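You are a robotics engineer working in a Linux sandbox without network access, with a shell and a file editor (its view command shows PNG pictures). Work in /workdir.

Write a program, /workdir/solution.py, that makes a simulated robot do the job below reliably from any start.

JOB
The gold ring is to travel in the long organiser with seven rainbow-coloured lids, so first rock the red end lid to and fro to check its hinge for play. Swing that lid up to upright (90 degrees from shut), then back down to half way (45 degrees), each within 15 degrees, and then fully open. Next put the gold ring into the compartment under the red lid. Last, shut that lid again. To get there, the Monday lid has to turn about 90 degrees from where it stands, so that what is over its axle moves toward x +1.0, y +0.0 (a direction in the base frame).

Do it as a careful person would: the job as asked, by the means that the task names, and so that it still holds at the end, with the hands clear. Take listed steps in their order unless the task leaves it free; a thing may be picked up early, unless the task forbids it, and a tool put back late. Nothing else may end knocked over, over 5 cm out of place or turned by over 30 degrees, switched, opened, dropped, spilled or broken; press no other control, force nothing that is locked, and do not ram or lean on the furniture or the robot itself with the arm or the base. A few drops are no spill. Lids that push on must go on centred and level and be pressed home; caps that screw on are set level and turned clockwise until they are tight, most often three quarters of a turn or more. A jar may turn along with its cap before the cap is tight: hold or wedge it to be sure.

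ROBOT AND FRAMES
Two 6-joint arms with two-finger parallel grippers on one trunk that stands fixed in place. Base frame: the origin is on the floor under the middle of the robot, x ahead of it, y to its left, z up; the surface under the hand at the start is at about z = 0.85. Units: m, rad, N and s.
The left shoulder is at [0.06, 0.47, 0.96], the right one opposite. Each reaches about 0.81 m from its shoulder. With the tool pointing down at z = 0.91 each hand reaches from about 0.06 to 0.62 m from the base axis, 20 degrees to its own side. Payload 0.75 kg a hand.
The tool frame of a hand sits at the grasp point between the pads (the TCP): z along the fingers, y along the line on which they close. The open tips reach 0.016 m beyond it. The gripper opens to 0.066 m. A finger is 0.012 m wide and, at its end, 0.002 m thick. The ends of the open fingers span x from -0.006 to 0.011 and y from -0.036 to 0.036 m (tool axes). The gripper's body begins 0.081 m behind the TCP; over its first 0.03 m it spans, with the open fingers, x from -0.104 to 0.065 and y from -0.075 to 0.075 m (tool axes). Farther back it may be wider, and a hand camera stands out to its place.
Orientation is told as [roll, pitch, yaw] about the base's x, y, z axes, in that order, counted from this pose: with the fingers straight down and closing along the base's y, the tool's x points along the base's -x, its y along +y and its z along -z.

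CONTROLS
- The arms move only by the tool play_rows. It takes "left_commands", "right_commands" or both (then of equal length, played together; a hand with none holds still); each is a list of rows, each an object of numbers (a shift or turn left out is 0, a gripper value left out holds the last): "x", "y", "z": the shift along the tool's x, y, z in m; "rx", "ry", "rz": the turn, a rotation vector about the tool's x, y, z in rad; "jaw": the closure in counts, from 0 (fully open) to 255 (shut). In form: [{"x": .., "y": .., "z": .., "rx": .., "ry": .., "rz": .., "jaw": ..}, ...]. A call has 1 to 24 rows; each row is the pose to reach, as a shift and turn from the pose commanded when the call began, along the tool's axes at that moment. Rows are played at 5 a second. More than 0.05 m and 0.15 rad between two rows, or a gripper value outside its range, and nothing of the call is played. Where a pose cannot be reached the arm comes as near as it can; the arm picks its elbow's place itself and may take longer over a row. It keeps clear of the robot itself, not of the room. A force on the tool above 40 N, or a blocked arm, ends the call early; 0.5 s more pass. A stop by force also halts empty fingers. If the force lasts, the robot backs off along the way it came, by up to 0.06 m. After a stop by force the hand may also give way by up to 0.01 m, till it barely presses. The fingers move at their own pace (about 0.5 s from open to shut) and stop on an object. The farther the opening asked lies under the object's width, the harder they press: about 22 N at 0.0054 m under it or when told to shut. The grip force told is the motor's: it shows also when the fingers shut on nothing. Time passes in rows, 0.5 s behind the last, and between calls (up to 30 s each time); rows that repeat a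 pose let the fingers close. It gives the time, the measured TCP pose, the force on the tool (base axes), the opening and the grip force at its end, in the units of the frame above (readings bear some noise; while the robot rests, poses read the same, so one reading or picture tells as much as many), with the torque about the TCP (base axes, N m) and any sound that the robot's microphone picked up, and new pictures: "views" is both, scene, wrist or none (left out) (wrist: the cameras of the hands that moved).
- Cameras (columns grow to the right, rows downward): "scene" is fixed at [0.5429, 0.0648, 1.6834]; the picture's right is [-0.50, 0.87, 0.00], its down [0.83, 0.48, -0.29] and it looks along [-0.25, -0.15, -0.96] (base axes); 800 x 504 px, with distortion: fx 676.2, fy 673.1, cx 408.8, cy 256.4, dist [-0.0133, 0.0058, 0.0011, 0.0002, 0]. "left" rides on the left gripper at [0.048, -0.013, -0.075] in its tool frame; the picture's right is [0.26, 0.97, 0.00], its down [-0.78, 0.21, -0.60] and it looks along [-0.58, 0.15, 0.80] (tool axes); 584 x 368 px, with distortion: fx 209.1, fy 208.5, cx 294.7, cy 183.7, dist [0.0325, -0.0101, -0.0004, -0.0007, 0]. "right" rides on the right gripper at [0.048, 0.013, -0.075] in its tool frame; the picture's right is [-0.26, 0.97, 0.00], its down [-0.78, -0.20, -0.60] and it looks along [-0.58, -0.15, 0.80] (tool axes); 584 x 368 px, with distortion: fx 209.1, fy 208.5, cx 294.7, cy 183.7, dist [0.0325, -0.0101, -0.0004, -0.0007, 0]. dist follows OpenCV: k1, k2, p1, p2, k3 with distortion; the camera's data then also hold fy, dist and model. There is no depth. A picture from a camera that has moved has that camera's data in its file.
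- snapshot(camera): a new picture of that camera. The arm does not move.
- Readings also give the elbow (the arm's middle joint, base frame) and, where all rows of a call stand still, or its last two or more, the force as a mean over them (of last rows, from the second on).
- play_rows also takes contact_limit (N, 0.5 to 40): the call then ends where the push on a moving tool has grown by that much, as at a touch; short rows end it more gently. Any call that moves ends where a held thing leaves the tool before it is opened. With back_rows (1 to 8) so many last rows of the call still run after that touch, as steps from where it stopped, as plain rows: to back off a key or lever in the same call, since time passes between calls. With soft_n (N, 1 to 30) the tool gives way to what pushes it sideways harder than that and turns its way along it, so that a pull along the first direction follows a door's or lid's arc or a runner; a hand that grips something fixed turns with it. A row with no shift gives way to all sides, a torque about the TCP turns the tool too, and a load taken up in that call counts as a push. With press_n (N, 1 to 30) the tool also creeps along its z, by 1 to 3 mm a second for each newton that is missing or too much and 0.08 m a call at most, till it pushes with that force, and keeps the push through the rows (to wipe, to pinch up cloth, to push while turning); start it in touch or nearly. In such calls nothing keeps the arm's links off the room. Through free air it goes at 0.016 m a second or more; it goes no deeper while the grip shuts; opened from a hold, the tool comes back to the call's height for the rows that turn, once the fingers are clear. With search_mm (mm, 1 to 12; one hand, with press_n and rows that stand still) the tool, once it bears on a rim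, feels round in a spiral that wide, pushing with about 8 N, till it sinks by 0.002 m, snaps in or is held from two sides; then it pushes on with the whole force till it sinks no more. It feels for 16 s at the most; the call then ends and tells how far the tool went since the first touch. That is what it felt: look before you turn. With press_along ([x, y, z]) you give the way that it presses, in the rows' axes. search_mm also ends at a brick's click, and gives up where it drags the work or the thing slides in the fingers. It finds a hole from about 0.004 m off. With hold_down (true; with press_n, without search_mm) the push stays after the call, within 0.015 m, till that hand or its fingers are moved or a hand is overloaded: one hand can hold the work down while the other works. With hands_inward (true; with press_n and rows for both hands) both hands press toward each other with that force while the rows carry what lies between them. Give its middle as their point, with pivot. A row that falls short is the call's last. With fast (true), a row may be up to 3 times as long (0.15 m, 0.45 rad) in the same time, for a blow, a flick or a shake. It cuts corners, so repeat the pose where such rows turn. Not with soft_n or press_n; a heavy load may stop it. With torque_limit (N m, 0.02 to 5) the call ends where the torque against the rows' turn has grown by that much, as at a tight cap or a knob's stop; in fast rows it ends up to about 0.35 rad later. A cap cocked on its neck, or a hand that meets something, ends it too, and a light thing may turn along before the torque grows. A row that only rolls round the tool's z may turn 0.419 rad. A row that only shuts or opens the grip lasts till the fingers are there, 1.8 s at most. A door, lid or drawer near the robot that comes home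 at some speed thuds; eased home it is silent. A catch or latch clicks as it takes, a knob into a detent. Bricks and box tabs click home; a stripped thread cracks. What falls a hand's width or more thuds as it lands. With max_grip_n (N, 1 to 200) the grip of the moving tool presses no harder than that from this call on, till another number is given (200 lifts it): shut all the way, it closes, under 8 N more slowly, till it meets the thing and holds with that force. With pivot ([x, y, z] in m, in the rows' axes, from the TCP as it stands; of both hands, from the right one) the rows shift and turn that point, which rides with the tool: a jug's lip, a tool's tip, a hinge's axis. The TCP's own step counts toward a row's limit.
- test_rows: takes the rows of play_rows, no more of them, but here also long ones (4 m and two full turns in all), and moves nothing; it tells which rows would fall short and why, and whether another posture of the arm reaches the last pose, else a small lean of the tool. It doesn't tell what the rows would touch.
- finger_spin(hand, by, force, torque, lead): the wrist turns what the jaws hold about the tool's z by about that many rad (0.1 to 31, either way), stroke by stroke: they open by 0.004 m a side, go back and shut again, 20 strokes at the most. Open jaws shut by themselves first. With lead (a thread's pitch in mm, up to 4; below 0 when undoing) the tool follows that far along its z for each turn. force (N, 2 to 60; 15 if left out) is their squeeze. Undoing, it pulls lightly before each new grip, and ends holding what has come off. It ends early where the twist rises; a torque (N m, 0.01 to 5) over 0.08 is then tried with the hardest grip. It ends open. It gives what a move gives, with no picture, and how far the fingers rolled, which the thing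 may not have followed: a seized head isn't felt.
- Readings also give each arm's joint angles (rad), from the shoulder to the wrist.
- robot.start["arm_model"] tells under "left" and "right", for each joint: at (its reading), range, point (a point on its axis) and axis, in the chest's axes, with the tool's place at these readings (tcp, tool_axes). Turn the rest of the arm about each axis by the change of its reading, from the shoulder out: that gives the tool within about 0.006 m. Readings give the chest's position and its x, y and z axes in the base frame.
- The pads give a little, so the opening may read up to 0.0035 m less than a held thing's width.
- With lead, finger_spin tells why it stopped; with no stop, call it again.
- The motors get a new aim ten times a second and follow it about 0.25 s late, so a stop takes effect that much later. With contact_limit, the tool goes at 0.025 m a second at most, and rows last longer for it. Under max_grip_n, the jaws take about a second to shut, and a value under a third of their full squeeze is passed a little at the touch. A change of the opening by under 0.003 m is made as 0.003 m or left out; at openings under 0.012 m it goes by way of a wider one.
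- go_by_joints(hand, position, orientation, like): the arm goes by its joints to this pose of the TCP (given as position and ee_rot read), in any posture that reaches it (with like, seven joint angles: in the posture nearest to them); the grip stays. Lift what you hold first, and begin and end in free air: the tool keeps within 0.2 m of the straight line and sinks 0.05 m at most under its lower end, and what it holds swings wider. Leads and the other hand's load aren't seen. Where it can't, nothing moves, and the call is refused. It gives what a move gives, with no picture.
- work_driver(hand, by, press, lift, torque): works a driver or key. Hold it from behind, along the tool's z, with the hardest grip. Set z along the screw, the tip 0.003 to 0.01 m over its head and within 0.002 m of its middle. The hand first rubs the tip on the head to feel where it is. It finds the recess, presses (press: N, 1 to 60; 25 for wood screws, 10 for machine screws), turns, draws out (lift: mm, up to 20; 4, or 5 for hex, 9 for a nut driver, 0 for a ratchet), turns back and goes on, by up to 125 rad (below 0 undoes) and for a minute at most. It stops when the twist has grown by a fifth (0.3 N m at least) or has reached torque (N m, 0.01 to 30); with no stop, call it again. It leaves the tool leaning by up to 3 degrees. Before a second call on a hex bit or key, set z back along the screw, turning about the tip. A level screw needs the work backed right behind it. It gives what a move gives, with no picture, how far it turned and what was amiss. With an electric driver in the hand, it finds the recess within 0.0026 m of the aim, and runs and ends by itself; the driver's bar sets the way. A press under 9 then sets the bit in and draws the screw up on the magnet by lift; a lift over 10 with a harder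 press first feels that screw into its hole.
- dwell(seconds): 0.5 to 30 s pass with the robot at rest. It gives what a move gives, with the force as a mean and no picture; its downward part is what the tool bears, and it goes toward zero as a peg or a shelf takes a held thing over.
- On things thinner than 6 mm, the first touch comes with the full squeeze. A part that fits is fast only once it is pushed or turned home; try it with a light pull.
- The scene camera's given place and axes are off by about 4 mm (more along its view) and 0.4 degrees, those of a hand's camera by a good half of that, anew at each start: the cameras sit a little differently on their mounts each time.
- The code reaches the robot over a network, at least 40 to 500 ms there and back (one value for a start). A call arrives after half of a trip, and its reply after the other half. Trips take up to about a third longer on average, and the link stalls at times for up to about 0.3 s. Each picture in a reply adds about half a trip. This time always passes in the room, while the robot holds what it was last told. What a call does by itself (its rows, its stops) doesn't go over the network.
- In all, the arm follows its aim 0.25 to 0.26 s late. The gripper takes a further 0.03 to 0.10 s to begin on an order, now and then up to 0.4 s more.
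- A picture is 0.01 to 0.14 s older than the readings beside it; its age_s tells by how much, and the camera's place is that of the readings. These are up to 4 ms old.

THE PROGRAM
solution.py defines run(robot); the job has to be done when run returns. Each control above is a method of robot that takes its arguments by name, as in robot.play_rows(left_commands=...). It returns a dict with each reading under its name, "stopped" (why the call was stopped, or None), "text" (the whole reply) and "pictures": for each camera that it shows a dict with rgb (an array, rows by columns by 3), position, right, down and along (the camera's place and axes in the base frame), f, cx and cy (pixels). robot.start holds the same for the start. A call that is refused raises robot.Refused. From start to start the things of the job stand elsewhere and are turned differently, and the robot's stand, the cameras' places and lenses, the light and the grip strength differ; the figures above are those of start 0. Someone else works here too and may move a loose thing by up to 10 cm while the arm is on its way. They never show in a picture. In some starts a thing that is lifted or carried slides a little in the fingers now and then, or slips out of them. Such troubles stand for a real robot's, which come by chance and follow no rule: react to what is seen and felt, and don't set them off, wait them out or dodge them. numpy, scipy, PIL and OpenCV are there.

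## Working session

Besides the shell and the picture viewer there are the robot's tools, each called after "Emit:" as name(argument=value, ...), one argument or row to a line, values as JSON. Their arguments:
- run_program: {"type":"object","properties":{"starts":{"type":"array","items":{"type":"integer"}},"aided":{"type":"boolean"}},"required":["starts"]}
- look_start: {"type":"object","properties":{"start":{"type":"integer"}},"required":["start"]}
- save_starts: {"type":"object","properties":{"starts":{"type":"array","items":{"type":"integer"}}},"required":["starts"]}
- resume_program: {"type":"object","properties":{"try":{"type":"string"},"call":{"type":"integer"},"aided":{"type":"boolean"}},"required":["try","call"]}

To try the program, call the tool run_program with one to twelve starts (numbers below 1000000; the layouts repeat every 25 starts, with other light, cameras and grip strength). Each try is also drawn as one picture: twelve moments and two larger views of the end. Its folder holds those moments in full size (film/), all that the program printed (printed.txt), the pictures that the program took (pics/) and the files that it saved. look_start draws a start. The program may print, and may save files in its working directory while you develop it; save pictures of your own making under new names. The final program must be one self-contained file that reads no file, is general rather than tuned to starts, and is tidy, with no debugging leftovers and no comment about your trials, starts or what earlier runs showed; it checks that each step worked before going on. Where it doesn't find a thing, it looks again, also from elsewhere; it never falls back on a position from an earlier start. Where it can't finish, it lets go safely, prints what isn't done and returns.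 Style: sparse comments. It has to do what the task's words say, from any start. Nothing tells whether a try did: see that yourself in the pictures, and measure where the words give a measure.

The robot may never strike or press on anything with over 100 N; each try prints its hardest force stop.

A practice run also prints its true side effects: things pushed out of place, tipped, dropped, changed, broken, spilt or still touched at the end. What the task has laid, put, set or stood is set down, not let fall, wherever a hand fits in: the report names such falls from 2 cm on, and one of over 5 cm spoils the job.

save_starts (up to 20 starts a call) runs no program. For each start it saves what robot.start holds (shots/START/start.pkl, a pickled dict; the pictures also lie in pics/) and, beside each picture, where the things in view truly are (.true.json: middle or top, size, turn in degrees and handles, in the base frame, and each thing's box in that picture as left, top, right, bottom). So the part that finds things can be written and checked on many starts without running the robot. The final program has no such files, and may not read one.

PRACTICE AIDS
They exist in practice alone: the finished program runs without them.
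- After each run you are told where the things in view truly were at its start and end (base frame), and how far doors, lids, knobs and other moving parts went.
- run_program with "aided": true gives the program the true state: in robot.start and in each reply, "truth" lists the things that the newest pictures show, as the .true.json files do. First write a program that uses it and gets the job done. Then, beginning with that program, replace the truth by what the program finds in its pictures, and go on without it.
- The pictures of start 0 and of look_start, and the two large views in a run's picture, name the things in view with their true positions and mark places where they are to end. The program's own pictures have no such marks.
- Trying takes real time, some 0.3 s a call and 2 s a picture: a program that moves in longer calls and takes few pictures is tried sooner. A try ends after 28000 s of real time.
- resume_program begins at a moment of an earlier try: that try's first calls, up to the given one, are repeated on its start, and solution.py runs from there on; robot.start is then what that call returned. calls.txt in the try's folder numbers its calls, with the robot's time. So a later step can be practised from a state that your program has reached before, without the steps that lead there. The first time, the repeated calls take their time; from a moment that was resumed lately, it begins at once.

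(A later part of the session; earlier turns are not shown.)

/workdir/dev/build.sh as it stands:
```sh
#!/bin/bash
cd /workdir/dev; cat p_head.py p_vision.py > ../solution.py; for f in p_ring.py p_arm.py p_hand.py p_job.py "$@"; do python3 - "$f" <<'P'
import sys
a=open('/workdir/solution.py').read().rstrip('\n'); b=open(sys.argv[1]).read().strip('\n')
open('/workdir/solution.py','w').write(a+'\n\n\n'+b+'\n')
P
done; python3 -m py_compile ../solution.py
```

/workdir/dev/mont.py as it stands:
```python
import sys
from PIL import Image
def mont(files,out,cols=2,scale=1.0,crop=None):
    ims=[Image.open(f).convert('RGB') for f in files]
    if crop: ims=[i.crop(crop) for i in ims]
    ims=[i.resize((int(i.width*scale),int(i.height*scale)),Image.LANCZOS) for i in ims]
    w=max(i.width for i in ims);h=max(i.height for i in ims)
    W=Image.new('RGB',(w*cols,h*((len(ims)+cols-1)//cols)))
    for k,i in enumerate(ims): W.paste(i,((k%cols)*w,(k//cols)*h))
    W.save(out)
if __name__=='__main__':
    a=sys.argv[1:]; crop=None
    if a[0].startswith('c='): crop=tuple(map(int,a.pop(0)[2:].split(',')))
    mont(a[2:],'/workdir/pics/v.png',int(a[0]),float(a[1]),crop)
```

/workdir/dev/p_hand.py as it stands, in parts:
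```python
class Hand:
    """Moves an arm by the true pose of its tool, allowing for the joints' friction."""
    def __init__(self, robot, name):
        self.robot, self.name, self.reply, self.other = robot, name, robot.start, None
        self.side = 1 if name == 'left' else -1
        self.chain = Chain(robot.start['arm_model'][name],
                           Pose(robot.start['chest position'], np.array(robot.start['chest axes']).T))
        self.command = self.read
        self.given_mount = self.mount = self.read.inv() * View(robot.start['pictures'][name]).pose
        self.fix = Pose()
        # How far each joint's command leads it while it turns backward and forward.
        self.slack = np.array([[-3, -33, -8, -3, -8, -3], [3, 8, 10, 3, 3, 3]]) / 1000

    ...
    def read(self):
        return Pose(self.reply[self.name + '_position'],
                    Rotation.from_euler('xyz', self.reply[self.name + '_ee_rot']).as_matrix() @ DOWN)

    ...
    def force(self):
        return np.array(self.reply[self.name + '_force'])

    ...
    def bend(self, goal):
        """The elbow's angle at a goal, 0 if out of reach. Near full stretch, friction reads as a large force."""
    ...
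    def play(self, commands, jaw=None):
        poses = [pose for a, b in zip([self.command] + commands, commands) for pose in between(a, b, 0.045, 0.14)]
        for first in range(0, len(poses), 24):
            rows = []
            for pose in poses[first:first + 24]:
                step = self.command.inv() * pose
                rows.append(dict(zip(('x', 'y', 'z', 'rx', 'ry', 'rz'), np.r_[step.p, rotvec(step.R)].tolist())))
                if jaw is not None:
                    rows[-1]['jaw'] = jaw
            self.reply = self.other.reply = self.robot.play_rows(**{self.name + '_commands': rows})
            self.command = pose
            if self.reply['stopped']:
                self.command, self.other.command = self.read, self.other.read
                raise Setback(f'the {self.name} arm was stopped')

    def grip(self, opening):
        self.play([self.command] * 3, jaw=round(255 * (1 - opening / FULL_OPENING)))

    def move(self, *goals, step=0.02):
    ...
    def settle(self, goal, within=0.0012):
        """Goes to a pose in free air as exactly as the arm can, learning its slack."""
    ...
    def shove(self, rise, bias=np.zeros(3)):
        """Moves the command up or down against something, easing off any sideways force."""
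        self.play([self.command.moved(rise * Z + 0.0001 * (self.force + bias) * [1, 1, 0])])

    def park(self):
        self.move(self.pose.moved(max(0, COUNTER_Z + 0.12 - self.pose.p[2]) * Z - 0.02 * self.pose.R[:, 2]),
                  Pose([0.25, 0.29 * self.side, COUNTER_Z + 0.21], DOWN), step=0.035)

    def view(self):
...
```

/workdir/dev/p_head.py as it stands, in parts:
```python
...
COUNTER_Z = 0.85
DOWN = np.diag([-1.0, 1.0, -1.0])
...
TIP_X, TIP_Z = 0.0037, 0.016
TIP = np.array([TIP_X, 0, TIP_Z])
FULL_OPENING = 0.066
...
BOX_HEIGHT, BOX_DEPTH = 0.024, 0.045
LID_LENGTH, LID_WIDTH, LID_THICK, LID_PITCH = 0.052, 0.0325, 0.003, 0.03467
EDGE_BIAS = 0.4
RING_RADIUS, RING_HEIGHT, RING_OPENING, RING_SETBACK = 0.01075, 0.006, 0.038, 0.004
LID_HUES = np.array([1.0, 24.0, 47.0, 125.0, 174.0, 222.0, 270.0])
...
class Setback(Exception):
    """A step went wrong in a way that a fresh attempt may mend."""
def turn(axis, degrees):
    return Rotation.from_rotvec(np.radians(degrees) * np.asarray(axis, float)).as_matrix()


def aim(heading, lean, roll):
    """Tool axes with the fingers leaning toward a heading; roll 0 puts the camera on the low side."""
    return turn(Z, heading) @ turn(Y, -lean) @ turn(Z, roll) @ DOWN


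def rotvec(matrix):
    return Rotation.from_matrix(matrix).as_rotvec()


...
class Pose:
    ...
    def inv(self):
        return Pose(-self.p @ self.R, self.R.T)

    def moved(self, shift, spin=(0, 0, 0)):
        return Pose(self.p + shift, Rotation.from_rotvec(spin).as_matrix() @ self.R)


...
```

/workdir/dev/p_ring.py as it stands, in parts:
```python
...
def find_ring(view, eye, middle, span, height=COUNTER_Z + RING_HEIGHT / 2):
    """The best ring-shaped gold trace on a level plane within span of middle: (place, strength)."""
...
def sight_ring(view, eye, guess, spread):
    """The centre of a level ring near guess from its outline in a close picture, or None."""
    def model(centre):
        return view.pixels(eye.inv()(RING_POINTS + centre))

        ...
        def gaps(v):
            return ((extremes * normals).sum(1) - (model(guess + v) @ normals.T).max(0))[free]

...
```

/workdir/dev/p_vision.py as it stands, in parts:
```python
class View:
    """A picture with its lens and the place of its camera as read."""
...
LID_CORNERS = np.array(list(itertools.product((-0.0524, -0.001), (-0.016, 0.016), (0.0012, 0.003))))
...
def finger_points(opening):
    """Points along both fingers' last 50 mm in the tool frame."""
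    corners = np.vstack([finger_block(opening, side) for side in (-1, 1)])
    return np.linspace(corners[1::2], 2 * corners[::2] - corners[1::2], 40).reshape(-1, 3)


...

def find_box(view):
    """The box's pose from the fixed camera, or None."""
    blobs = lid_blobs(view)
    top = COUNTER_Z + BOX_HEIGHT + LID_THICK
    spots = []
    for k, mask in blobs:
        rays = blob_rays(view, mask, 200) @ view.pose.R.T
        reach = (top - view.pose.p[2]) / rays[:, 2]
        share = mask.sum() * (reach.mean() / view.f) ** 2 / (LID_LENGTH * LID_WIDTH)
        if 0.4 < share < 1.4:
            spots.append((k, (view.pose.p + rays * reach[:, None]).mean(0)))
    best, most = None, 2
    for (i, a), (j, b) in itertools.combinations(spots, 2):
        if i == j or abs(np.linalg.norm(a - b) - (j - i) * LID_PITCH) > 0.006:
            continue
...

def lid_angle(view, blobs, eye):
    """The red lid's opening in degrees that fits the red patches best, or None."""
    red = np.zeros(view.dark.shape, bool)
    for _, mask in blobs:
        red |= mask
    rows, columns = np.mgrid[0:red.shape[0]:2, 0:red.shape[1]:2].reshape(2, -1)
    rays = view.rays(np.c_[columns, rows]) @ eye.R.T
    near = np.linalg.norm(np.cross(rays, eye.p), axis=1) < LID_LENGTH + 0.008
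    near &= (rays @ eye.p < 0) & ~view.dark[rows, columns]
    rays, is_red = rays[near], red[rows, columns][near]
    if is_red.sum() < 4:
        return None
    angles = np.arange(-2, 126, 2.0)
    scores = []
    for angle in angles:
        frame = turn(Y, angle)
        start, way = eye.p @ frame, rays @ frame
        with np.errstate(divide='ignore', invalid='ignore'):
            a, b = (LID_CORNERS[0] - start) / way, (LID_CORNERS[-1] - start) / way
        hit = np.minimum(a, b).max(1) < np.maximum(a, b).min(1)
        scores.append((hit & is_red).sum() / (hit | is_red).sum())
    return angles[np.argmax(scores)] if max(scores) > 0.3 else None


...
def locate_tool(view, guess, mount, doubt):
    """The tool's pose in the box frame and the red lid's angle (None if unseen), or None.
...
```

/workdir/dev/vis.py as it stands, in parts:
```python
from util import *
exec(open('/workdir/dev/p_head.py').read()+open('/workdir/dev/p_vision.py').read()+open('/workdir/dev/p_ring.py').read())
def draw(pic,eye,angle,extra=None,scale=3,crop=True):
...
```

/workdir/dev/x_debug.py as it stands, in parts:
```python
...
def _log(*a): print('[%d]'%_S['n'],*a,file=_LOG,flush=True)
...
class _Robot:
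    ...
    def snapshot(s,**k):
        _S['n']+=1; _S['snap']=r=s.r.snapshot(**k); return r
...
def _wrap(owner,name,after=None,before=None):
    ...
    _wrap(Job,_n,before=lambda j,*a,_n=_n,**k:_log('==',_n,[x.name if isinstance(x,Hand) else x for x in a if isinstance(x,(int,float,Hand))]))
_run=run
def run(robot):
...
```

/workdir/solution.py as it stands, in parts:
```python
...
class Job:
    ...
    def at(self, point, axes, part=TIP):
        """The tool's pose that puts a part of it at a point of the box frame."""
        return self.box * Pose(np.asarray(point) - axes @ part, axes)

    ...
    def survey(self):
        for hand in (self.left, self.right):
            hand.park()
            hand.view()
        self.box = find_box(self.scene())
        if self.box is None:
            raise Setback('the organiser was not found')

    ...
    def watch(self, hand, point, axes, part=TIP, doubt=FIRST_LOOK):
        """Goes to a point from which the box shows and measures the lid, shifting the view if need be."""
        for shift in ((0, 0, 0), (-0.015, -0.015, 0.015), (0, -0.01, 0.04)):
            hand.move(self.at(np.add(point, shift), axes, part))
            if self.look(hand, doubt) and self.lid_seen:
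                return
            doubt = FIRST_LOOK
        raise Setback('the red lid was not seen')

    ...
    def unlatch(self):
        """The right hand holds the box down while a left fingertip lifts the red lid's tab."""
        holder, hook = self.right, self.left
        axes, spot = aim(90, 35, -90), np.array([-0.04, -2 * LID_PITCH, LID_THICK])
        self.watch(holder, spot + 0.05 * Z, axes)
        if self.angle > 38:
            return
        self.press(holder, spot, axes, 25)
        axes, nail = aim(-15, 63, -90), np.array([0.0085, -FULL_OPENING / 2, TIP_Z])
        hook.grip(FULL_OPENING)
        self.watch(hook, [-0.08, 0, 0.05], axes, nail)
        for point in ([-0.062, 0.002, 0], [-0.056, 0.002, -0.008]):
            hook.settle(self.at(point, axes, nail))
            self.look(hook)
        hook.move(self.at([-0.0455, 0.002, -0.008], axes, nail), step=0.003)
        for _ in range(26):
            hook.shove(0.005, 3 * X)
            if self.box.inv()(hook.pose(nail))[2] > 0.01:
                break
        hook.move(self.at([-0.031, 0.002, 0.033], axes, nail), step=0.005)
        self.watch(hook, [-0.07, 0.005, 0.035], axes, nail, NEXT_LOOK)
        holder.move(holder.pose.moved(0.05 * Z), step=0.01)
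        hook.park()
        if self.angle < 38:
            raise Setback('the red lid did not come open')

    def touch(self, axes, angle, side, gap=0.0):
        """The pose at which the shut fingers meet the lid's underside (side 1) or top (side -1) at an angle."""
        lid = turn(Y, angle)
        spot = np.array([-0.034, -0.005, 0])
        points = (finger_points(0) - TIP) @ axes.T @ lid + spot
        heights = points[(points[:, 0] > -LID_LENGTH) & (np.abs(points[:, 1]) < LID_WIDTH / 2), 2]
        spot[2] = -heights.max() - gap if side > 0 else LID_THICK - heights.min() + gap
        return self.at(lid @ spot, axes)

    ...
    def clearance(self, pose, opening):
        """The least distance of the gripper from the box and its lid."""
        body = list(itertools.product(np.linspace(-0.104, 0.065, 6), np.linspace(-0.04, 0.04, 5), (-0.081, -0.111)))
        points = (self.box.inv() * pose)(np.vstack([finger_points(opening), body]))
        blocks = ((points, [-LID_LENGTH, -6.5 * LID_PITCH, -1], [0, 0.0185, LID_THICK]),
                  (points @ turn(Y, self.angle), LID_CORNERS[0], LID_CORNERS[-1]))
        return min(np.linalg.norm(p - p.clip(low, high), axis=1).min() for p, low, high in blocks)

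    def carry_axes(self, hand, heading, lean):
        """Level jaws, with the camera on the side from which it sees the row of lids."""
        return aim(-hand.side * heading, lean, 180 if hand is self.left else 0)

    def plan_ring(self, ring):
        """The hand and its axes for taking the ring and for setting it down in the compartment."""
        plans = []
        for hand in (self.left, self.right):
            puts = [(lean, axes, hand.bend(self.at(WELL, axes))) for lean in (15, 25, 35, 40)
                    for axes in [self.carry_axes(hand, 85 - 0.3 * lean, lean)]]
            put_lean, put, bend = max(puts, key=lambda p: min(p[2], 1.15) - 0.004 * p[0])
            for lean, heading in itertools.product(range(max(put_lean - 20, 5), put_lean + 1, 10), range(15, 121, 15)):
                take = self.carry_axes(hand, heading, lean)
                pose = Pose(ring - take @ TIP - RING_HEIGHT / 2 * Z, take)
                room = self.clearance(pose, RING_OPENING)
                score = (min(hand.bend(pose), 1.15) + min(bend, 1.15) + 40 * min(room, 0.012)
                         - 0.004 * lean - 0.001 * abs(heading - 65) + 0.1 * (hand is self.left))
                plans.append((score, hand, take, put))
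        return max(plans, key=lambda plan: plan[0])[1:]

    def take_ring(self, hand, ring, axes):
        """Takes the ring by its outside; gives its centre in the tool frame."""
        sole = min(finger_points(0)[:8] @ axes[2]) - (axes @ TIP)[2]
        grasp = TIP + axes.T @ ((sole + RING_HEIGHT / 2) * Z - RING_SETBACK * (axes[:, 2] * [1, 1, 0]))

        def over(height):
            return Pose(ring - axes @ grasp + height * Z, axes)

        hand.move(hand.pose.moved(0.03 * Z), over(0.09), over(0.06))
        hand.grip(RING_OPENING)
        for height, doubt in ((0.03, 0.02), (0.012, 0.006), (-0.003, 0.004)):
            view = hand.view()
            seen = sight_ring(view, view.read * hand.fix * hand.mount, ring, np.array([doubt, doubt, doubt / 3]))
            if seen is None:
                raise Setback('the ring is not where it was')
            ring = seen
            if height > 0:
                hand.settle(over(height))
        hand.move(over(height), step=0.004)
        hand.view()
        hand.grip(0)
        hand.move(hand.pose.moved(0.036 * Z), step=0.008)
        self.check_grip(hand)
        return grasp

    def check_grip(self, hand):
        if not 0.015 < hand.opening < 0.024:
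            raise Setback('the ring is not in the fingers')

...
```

View /workdir/pics/v.png

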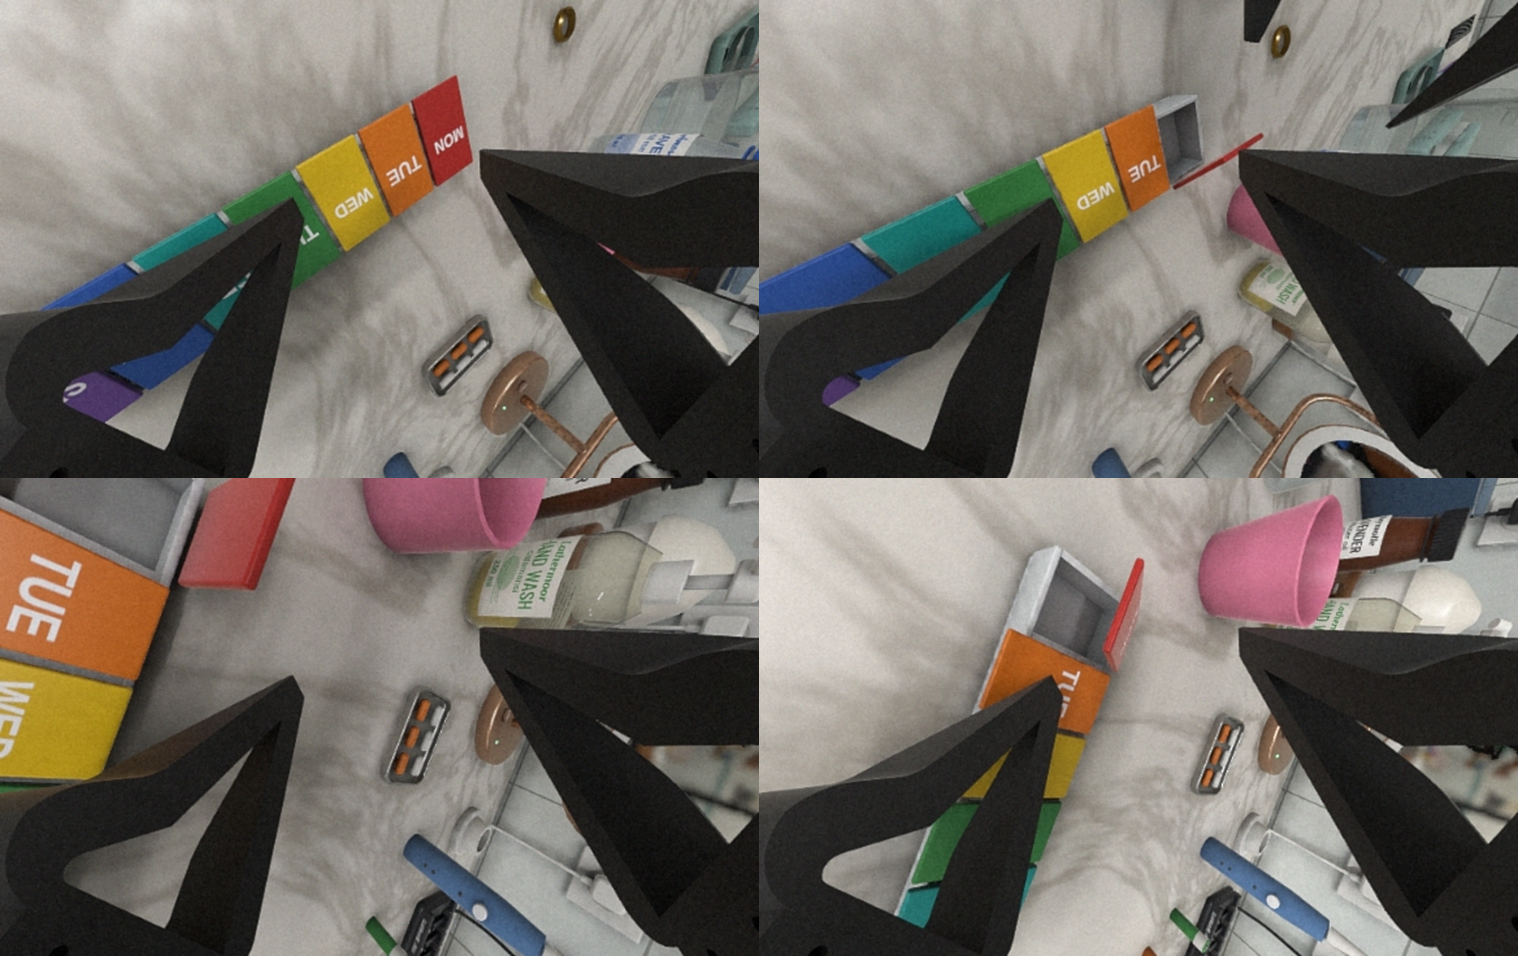

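```bash
cd /workdir/runs/018_start0/pics; python3 /workdir/dev/mont.py 3 0.9 062_right.png 093_left.png 101_left.png 103_left.png 108_left.png 114_left.png 121_left.png 126_left.png 134_left.png
```

```text
(no output)
```

View /workdir/pics/v.png

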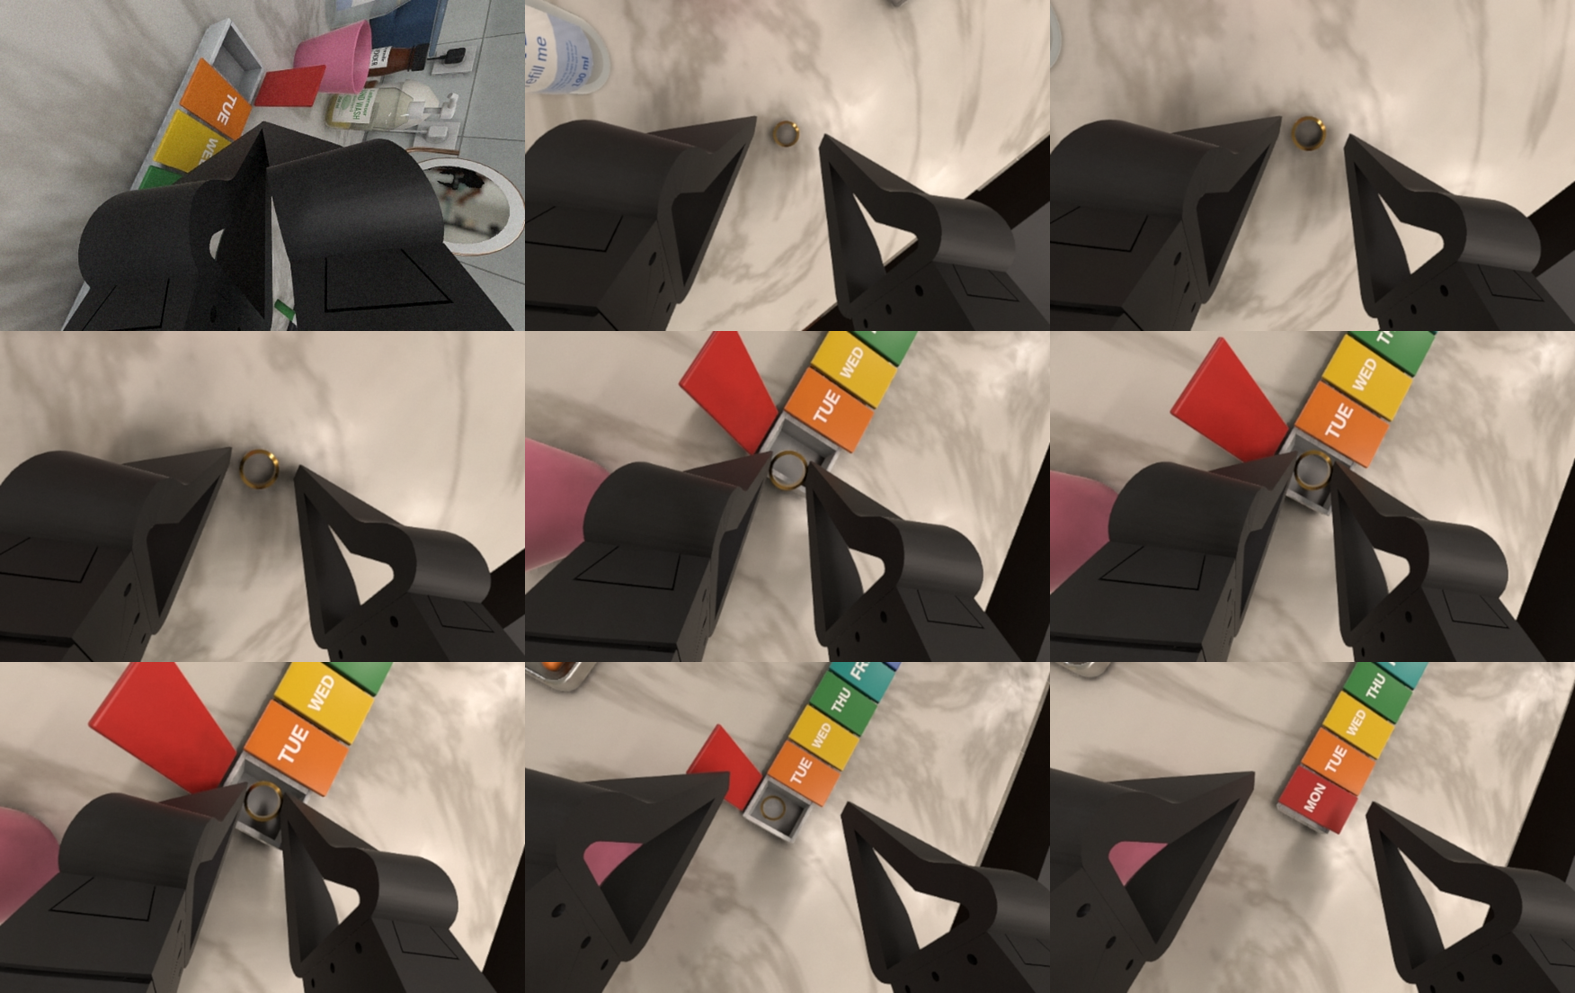

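```bash
cd /workdir/dev; python3 - <<'E'
s=open('p_hand.py').read()
s=s.replace('''    def park(self):
        self.move(self.pose.moved(max(0, COUNTER_Z + 0.12 - self.pose.p[2]) * Z - 0.02 * self.pose.R[:, 2]),
                  Pose([0.25, 0.29 * self.side, COUNTER_Z + 0.21], DOWN), step=0.035)
''','''    def lower(self, goal):
        """Sinks to a pose, or until the fingers rest on something."""
        self.move(goal, step=0.004)
        for _ in range(4):
            if self.pose.p[2] < goal.p[2] + 0.001 or self.force[2] > 11:
                break
            self.shove(-0.003)

    def park(self):
        rest = Pose([0.25, 0.29 * self.side, COUNTER_Z + 0.21], DOWN)
        if np.linalg.norm(self.pose.p - rest.p) > 0.03:
            back = self.pose.moved(-0.025 * self.pose.R[:, 2])
            self.move(back, back.moved(max(0.001, COUNTER_Z + 0.12 - back.p[2]) * Z), rest, step=0.03)
''')
s=s.replace("        self.fix = Pose()\n","        self.fix = Pose()\n        self.clicked = False\n")
s=s.replace("            self.command = pose\n","            self.command = pose\n            self.clicked |= 'click' in self.reply['text']\n")
open('p_hand.py','w').write(s)
s=open('p_ring.py').read()
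s=s.replace("(model(guess + v) @ normals.T).max(0))[free]","(model(guess + v) @ normals.T).max(0))[free] - 0.6")
open('p_ring.py','w').write(s)
E
sed -i 's/= 0.01075, 0.006, 0.038/= 0.011, 0.006, 0.038/' p_head.py
cat > p_job.py <<'E'
FIRST_LOOK, NEXT_LOOK = (0.012, 0.006, 4.0, 4.0), (0.005, 0.0015, 0.8, 2.0)
WELL = np.array([-BOX_DEPTH / 2, 0, 0])
SWING_AXES, SWING_POST = aim(57, 52, -90), np.array([-0.03, -0.055, 0.045])


class Job:
    def __init__(self, robot):
        self.robot = robot
        self.left, self.right = Hand(robot, 'left'), Hand(robot, 'right')
        self.left.other, self.right.other = self.right, self.left
        self.box, self.angle, self.lid_seen = None, 0.0, False
        self.taken = None

    def at(self, point, axes, part=TIP):
        """The tool's pose that puts a part of it at a point of the box frame."""
        return self.box * Pose(np.asarray(point) - axes @ part, axes)

    def withdraw(self):
        """Sets the ring back if it is in the fingers, and takes both hands away."""
        if self.taken:
            hand, pose = self.taken
            if self.holds_ring(hand):
                hand.move(hand.pose.moved(0.02 * Z), pose.moved(0.04 * Z))
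                hand.lower(pose)
                hand.grip(RING_OPENING)
            self.taken = None
        self.left.park()
        self.right.park()

    def views(self):
        """Pictures of the counter with their cameras' poses: from the fixed camera, then from each hand."""
        self.withdraw()
        view = View(self.robot.snapshot(camera='scene')['pictures']['scene'])
        yield view, view.pose
        for hand, ahead in itertools.product((self.right, self.left), (0.3, 0.42)):
            hand.move(Pose([ahead, 0.18 * hand.side, COUNTER_Z + 0.17], aim(-50 * hand.side, 35, 180)), step=0.03)
            view = hand.view()
            hand.park()
            yield view, view.read * hand.fix * hand.mount

    def survey(self):
        for view, eye in self.views():
            self.box = find_box(view, eye)
            if self.box is not None:
                return
        raise Setback('the organiser was not found')

    def look(self, hand, doubt=NEXT_LOOK):
        """Corrects the places of the box and the tool and the lid's angle; gives the picture if that worked."""
        view = hand.view()
        found = locate_tool(view, self.box.inv() * view.read * hand.fix, hand.mount, doubt)
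        if found is None:
            return None
        tool, angle = found
        if doubt is NEXT_LOOK:
            slew = rotvec((view.read * hand.fix).R @ (self.box * tool).R.T)[2]
            self.box = self.box.moved(0, slew * Z)
        self.box = self.box.moved((view.read.p - (self.box * tool).p) * [1, 1, 0])
        hand.fix = view.read.inv() * self.box * tool
        self.lid_seen = angle is not None
        self.angle = angle if self.lid_seen else self.angle
        return view

    def watch(self, hand, point, axes, part=TIP, doubt=FIRST_LOOK):
        """Goes to a point from which the box shows and measures the lid, shifting the view if need be."""
        for shift in ((0, 0, 0), (-0.015, -0.015, 0.015), (0, -0.01, 0.04)):
            hand.move(self.at(np.add(point, shift), axes, part))
            view = self.look(hand, doubt)
            if view and self.lid_seen:
                return view
            doubt = FIRST_LOOK
        raise Setback('the red lid was not seen')

    def press(self, hand, point, axes, force):
        """Presses on a lid with shut fingers, until the force is reached or a catch clicks."""
        hand.grip(0)
        hand.settle(self.at(point + 0.009 * Z, axes), 0.002)
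        hand.move(self.at(point - 0.003 * Z, axes), step=0.005)
        for _ in range(18):
            if 'click' in hand.reply['text'] or hand.force[2] > force:
                break
            hand.shove(-0.007)

    def unlatch(self):
        """The right hand holds the box down while a left fingertip lifts the red lid's tab."""
        holder, hook = self.right, self.left
        axes, spot = aim(90, 35, -90), np.array([-0.04, -2 * LID_PITCH, LID_THICK])
        self.watch(holder, spot + 0.05 * Z, axes)
        if self.angle > 38:
            return
        self.press(holder, spot, axes, 25)
        axes, nail = aim(-15, 63, -90), np.array([0.0085, -FULL_OPENING / 2, TIP_Z])
        hook.grip(FULL_OPENING)
        self.watch(hook, [-0.08, 0, 0.05], axes, nail)
        for point in ([-0.062, 0.002, 0], [-0.056, 0.002, -0.008]):
            hook.settle(self.at(point, axes, nail))
            self.look(hook)
        hook.move(self.at([-0.0455, 0.002, -0.008], axes, nail), step=0.003)
        for _ in range(26):
            hook.shove(0.005, 3 * X)
            if self.box.inv()(hook.pose(nail))[2] > 0.01:
                break
        else:
            raise Setback('the tab did not give')
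        hook.move(self.at([-0.031, 0.002, 0.033], axes, nail), step=0.005)
        self.watch(hook, [-0.07, 0.005, 0.035], axes, nail, NEXT_LOOK)
        holder.move(holder.pose.moved(0.05 * Z), step=0.01)
        hook.park()
        if self.angle < 38:
            raise Setback('the red lid did not come open')

    def touch(self, angle, side, gap=0.0):
        """The pose at which the shut fingers meet the lid's underside (side 1) or top (side -1) at an angle."""
        lid = turn(Y, angle)
        spot = np.array([-0.034, -0.005, 0])
        points = (finger_points(0) - TIP) @ SWING_AXES.T @ lid + spot
        heights = points[(points[:, 0] > -LID_LENGTH) & (np.abs(points[:, 1]) < LID_WIDTH / 2), 2]
        spot[2] = -heights.max() - gap if side > 0 else LID_THICK - heights.min() + gap
        return self.at(lid @ spot, SWING_AXES)

    def swing(self, side, target, within):
        """The right fingers come in from the side and nudge the lid up (side 1) or down (side -1) to an angle."""
        hand = self.right
        for _ in range(3):
            if side * (target - self.angle) < within:
                break
            aside = -0.028 * self.box.R[:, 1]
            start, end = self.touch(self.angle, side, 0.007), self.touch(target, side, 0.007)
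            hand.settle(start.moved(aside), 0.003)
            hand.settle(start, 0.003)
            hand.move(*[self.touch(angle, side) for angle in np.linspace(self.angle, target, 7)], step=0.004)
            hand.move(end, end.moved(aside), step=0.008)
            self.watch(hand, SWING_POST, SWING_AXES, doubt=NEXT_LOOK)
        if not -within < side * (self.angle - target) < 11:
            raise Setback(f'the red lid stands at {self.angle:.0f} degrees, not {target}')

    def begin_swing(self):
        if self.angle < 38:
            self.unlatch()
        self.right.grip(0)
        self.watch(self.right, SWING_POST, SWING_AXES)
        if self.angle < 33:
            raise Setback('the red lid is too far down')

    def rock(self):
        self.begin_swing()
        if self.angle > 98:
            self.swing(-1, 55, 15)
        self.swing(1, 88, 6)
        self.swing(-1, 45, 7)
        self.swing(1, 120, 6)

    def clearance(self, pose, opening):
        """The least distance of the gripper from the box and its lid."""
        body = list(itertools.product(np.linspace(-0.104, 0.065, 6), np.linspace(-0.04, 0.04, 5), (-0.081, -0.111)))
        points = (self.box.inv() * pose)(np.vstack([finger_points(opening), body]))
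        blocks = ((points, [-LID_LENGTH, -6.5 * LID_PITCH, -1], [0, 0.0185, LID_THICK]),
                  (points @ turn(Y, self.angle), LID_CORNERS[0], LID_CORNERS[-1]))
        return min(np.linalg.norm(p - p.clip(low, high), axis=1).min() for p, low, high in blocks)

    def level_axes(self, hand, heading, lean):
        """Level jaws, with the camera on the side from which it sees the row of lids."""
        return aim(-hand.side * heading, lean, 180 if hand is self.left else 0)

    def across(self, hand, point, leans):
        """The steepest axes with the jaws across the box that reach a point well: (ease, lean, axes)."""
        options = []
        for lean in leans:
            axes = self.level_axes(hand, min(85, 100 - 0.7 * lean), lean)
            options.append((min(hand.bend(self.at(point, axes)), 1.15) - 0.004 * lean, lean, axes))
        return max(options, key=lambda option: option[0])

    def post(self, hand):
        return WELL + ([-0.015, 0.025, 0.02] if hand is self.left else [-0.05, -0.06, 0.02])

    def plan_ring(self, ring):
        """The hand and its axes for taking the ring and for setting it down in the compartment."""
        plans = []
        for hand in (self.left, self.right):
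            ease, put_lean, put = self.across(hand, WELL, (15, 25, 35, 40))
            for lean, heading in itertools.product(range(max(put_lean - 20, 5), put_lean + 1, 10), range(0, 121, 15)):
                take = self.level_axes(hand, heading, lean)
                pose = Pose(ring - take @ TIP - RING_HEIGHT / 2 * Z, take)
                room = self.clearance(pose, RING_OPENING)
                score = (min(hand.bend(pose), 1.15) + ease + 40 * min(room, 0.012)
                         - 0.004 * lean - 0.001 * abs(heading - 65) + 0.1 * (hand is self.left))
                plans.append((score, hand, take, put))
        return max(plans, key=lambda plan: plan[0])[1:]

    def spot_ring(self):
        for view, eye in self.views():
            self.box = find_box(view, eye) or self.box
            ring, strength = find_ring(view, eye, self.box.p, 0.35)
            if strength > 0.09:
                return ring
        raise Setback('the ring was not found')

    def holds_ring(self, hand):
        return 0.015 < hand.opening < 0.024

    def take_ring(self, hand, ring, axes):
        """Takes the ring by its outside; gives its centre in the tool frame."""
        sole = min((finger_points(0) - TIP) @ axes[2])
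        grasp = TIP + axes.T @ ((sole + RING_HEIGHT / 2) * Z - RING_SETBACK * (axes[:, 2] * [1, 1, 0]))

        def over(height):
            return Pose(ring - axes @ grasp + height * Z, axes)

        hand.move(over(0.11), over(0.06), step=0.03)
        hand.grip(RING_OPENING)
        for height, doubt in ((0.03, 0.012), (0.012, 0.005), (0, 0.004)):
            view = hand.view()
            ring = sight_ring(view, view.read * hand.fix * hand.mount, ring, np.array([doubt, doubt, doubt / 2]))
            if ring is None:
                raise Setback('the ring is not where it was')
            if height:
                hand.settle(over(height), 0.002)
        hand.lower(over(-0.004))
        view = hand.view()
        sight_ring(view, view.read * hand.fix * hand.mount, ring, np.array([doubt, doubt, doubt / 2]))
        self.taken = hand, hand.pose
        hand.grip(0)
        hand.move(hand.pose.moved(0.034 * Z), step=0.008)
        self.check_grip(hand)
        return grasp

    def check_grip(self, hand):
        if not self.holds_ring(hand):
            raise Setback('the ring is not in the fingers')

    def put_ring(self, hand, grasp, axes):
        if self.box.inv()(hand.pose(grasp))[0] > -0.04:
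            hand.move(self.at([-0.045, 0.05, 0.018], axes, grasp))
        self.watch(hand, self.post(hand), axes, grasp)
        self.check_grip(hand)
        if self.angle < 105:
            raise Setback('the red lid is no longer open')
        hand.move(self.at(WELL + [-0.03, 0, 0.016], axes, grasp), self.at(WELL + 0.014 * Z, axes, grasp))
        self.look(hand)
        hand.settle(self.at(WELL + 0.011 * Z, axes, grasp), 0.002)
        self.check_grip(hand)
        hand.lower(self.at(WELL - 0.007 * Z, axes, grasp))
        hand.view()
        self.taken = None
        hand.grip(2 * RING_RADIUS + 0.003)
        hand.move(self.at(WELL + 0.025 * Z, axes, grasp), step=0.006)
        hand.grip(FULL_OPENING)
        view = self.watch(hand, WELL + ([0, 0, 0.04] if hand is self.left else [0, 0.0, 0.08]), axes, doubt=NEXT_LOOK)
        find_ring(view, view.read * hand.fix * hand.mount, self.box(WELL), 0.01, COUNTER_Z + 0.006)

    def stow_ring(self):
        if self.angle < 105:
            self.begin_swing()
            self.swing(1, 120, 6)
        ring = self.spot_ring()
        hand, take, put = self.plan_ring(ring)
        self.put_ring(hand, self.take_ring(hand, ring, take), put)

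    def shut(self):
        """The far pad of the open jaws draws the lid down, then the shut fingers press it home."""
        behind = np.array([0.004, 0, 0.05])
        ease, hand, axes = max(((ease + 0.1 * (hand is self.left), hand, axes) for hand in (self.left, self.right)
                                for ease, _, axes in [self.across(hand, behind, (25, 35, 45, 50))]), key=lambda o: o[0])
        hand.other.park()
        hand.grip(FULL_OPENING)
        self.watch(hand, self.post(hand) + 0.035 * Z, axes)
        if self.angle > 15:
            pad = np.array([TIP_X, FULL_OPENING / 2 * np.sign(axes[0, 1]), TIP_Z])
            arc = [turn(Y, angle) @ [-0.036, 0, 0.005] + max(0, -0.016 * np.cos(np.radians(angle))) * X
                   for angle in np.linspace(self.angle, 6, 12)]
            start = arc[0] + 0.01 * X
            hand.move(self.at([start[0], 0, 0.062], axes, pad), self.at(start + 0.003 * Z, axes, pad), step=0.01)
            hand.move(*[self.at(point, axes, pad) for point in arc], step=0.005)
            hand.move(hand.pose.moved(0.02 * Z))
            self.watch(hand, self.post(hand) + 0.02 * Z, axes, doubt=NEXT_LOOK)
        spot = np.array([-0.04, 0, LID_THICK])
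        self.press(hand, spot, self.across(hand, spot, (15, 25, 35))[2], 34)
        hand.move(hand.pose.moved(0.03 * Z), step=0.008)
        self.left.park()
        self.right.grip(0)
        self.watch(self.right, SWING_POST, SWING_AXES)
        if self.angle > 2.5:
            raise Setback('the red lid is not home')


def run(robot):
    job = Job(robot)
    steps = {'rocking the red lid': job.rock, 'putting the ring in': job.stow_ring, 'shutting the lid': job.shut}
    job.left.view()
    job.right.view()
    for name, step in list(steps.items()):
        for attempt in range(5):
            try:
                if attempt or job.box is None:
                    job.survey()
                step()
                del steps[name]
                break
            except (Setback, robot.Refused) as trouble:
                print(f'Setback while {name}: {trouble}.')
        else:
            break
    job.withdraw()
    print('Not done: ' + ', '.join(steps) + '.' if steps else 'Done.')
E
python3 - <<'E'
s=open('/workdir/dev/p_vision.py').read()
a=s.index('def find_box'); b=s.index('def lid_angle')
t=s[a:b].replace('def find_box(view):','def find_box(view, camera):').replace("from the fixed camera","from a picture of the whole counter").replace('view.pose','camera')
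open('/workdir/dev/p_vision.py','w').write(s[:a]+t+s[b:])
s=open('/workdir/dev/x_debug.py').read()
s=s.replace("_run=run","_wrap(Setback,'__init__',lambda r,e,m:_log('!! SETBACK',m))\n_wrap(Job,'plan_ring',lambda r,j,ring:_log('plan',r[0].name,'take',r[1][:,2]*100,'put',r[2][:,2]*100,'ring in box',j.box.inv()(ring)*1e3))\n_run=run")
open('/workdir/dev/x_debug.py','w').write(s)
E
./build.sh x_debug.py
```

```text
(no output)
```

Emit:
run_program(
  starts=[18,17],
  aided=true,
)

```text
start 18: the program ran to its end; ended at 398 s after 287 calls; force stops 0; side effects: none; picture: runs/019_start18/film.png
truly, at the start (base frame, m): Monday lid middle [0.477, -0.036, 0.876], turned to -0.0 degrees (shut 0.0, open 120.0); gold ring middle [0.346, -0.13, 0.853], turned 153.0 degrees; Monday compartment top [0.48, -0.036, 0.853], turned -90.0 degrees; Friday lid middle [0.477, -0.175, 0.876], turned to -0.0 degrees (shut 0.0, open 120.0); Saturday lid middle [0.477, -0.209, 0.876], turned to -0.0 degrees (shut 0.0, open 120.0); Thursday lid middle [0.477, -0.14, 0.876], turned to -0.0 degrees (shut 0.0, open 120.0); Sunday lid middle [0.477, -0.244, 0.876], turned to -0.0 degrees (shut 0.0, open 120.0); Wednesday lid middle [0.477, -0.105, 0.876], turned to -0.0 degrees (shut 0.0, open 120.0); Tuesday lid middle [0.477, -0.071, 0.876], turned to -0.0 degrees (shut 0.0, open 120.0); weekly pill organiser middle [0.48, -0.14, 0.862], turned -90.0 degrees; travel bottle cap middle [0.61, 0.18, 0.968], turned -80.0 degrees; mixing cup middle [0.6, 0.07, 0.885], turned -90.0 degrees; travel bottle middle [0.61, 0.18, 0.911], turned -80.0 degrees; hand wash bottle pump middle [0.715, 0.08, 1.009], slid to -0.0 (shut 0.0, open 0.012); sponge middle [0.62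, -0.36, 0.866]; measuring jug middle [0.63, 0.33, 0.922], turned 110.0 degrees
truly, at the end (base frame, m): Monday lid middle [0.56, -0.015, 0.897], turned to 120.0 degrees (shut 0.0, open 120.0); gold ring middle [0.525, -0.007, 0.856], turned 165.0 degrees; Monday compartment top [0.522, -0.011, 0.853], turned -96.0 degrees; Sunday lid middle [0.498, -0.218, 0.876], turned to -0.0 degrees (shut 0.0, open 120.0); Saturday lid middle [0.502, -0.183, 0.876], turned to -0.0 degrees (shut 0.0, open 120.0); Friday lid middle [0.505, -0.149, 0.876], turned to -0.0 degrees (shut 0.0, open 120.0); Thursday lid middle [0.509, -0.114, 0.876], turned to -0.0 degrees (shut 0.0, open 120.0); weekly pill organiser middle [0.512, -0.115, 0.862], turned -96.0 degrees; Wednesday lid middle [0.512, -0.08, 0.876], turned to -0.0 degrees (shut 0.0, open 120.0); Tuesday lid middle [0.515, -0.046, 0.876], turned to -0.0 degrees (shut 0.0, open 120.0); measuring jug middle [0.63, 0.33, 0.922], turned 110.0 degrees; travel bottle middle [0.61, 0.18, 0.911], turned -80.0 degrees; sponge middle [0.62, -0.36, 0.866]
truly, parts that move: Monday lid turns from 0 (shut) to 120 (open) degrees: -0 at the start, -0 to 120 on the way, 120 at the end; Friday lid turns from 0 (shut) to 120 (open) degrees: -0 at the start, -0 to -0 on the way, -0 at the end; Saturday lid turns from 0 (shut) to 120 (open) degrees: -0 at the start, -0 to -0 on the way, -0 at the end; Thursday lid turns from 0 (shut) to 120 (open) degrees: -0 at the start, -0 to -0 on the way, -0 at the end; Sunday lid turns from 0 (shut) to 120 (open) degrees: -0 at the start, -0 to -0 on the way, -0 at the end; Wednesday lid turns from 0 (shut) to 120 (open) degrees: -0 at the start, -0 to -0 on the way, -0 at the end; Tuesday lid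 turns from 0 (shut) to 120 (open) degrees: -0 at the start, -0 to -0 on the way, -0 at the end; hand wash bottle pump slides from 0 (shut) to 12 (open) mm: -0 at the start, -0 to -0 on the way, -0 at the end
Setback while rocking the red lid: the red lid did not come open.
Setback while rocking the red lid: the red lid did not come open.
Setback while rocking the red lid: the red lid did not come open.
Setback while putting the ring in: the red lid was not seen.
Setback while putting the ring in: the ring is not in the fingers.
Setback while putting the ring in: the ring is not where it was.
Setback while putting the ring in: the ring is not where it was.
Setback while putting the ring in: the ring is not where it was.
Not done: putting the ring in, shutting the lid.

start 17: the program ran to its end; ended at 188 s after 120 calls; force stops 0; side effects: none; picture: runs/019_start17/film.png
truly, at the start (base frame, m): Monday lid middle [0.527, 0.014, 0.876], turned to -0.0 degrees (shut 0.0, open 120.0); gold ring middle [0.523, 0.136, 0.853], turned -21.0 degrees; Monday compartment top [0.53, 0.014, 0.853], turned -90.0 degrees; Thursday lid middle [0.527, -0.09, 0.876], turned to -0.0 degrees (shut 0.0, open 120.0); Wednesday lid middle [0.527, -0.056, 0.876], turned to -0.0 degrees (shut 0.0, open 120.0); Friday lid middle [0.527, -0.125, 0.876], turned to -0.0 degrees (shut 0.0, open 120.0); Tuesday lid middle [0.527, -0.021, 0.876], turned to -0.0 degrees (shut 0.0, open 120.0); Saturday lid middle [0.527, -0.159, 0.876], turned to -0.0 degrees (shut 0.0, open 120.0); weekly pill organiser middle [0.53, -0.09, 0.862], turned -90.0 degrees; Sunday lid middle [0.527, -0.194, 0.876], turned to -0.0 degrees (shut 0.0, open 120.0); travel bottle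 cap middle [0.66, 0.23, 0.968], turned -80.0 degrees; mixing cup middle [0.65, 0.12, 0.885], turned -90.0 degrees; travel bottle middle [0.66, 0.23, 0.911], turned -80.0 degrees; measuring jug middle [0.68, 0.38, 0.922], turned 110.0 degrees
truly, at the end (base frame, m): Monday lid middle [0.538, 0.027, 0.876], turned to -0.0 degrees (shut 0.0, open 120.0); Monday compartment top [0.541, 0.027, 0.853], turned -90.0 degrees; Sunday lid middle [0.537, -0.18, 0.876], turned to -0.0 degrees (shut 0.0, open 120.0); Saturday lid middle [0.537, -0.145, 0.876], turned to -0.0 degrees (shut 0.0, open 120.0); Friday lid middle [0.537, -0.111, 0.876], turned to -0.0 degrees (shut 0.0, open 120.0); Thursday lid middle [0.537, -0.076, 0.876], turned to -0.0 degrees (shut 0.0, open 120.0); weekly pill organiser middle [0.541, -0.076, 0.862], turned -90.0 degrees; Wednesday lid middle [0.538, -0.042, 0.876], turned to -0.0 degrees (shut 0.0, open 120.0); travel bottle middle [0.66, 0.23, 0.911], turned -80.0 degrees
truly, parts that move: Monday lid turns from 0 (shut) to 120 (open) degrees: -0 at the start, -0 to 120 on the way, -0 at the end; Thursday lid turns from 0 (shut) to 120 (open) degrees: -0 at the start, -0 to -0 on the way, -0 at the end; Wednesday lid turns from 0 (shut) to 120 (open) degrees: -0 at the start, -0 to -0 on the way, -0 at the end; Friday lid turns from 0 (shut) to 120 (open) degrees: -0 at the start, -0 to -0 on the way, -0 at the end; Tuesday lid turns from 0 (shut) to 120 (open) degrees: -0 at the start, -0 to -0 on the way, -0 at the end; Saturday lid turns from 0 (shut) to 120 (open) degrees: -0 at the start, -0 to -0 on the way, -0 at the end; Sunday lid turns from 0 (shut) to 120 (open) degrees: -0 at the start, -0 to -0 on the way, -0 at the end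; hand wash bottle pump slides from 0 (shut) to 12 (open) mm: -0 at the start, -0 to -0 on the way, -0 at the end
Done.
```

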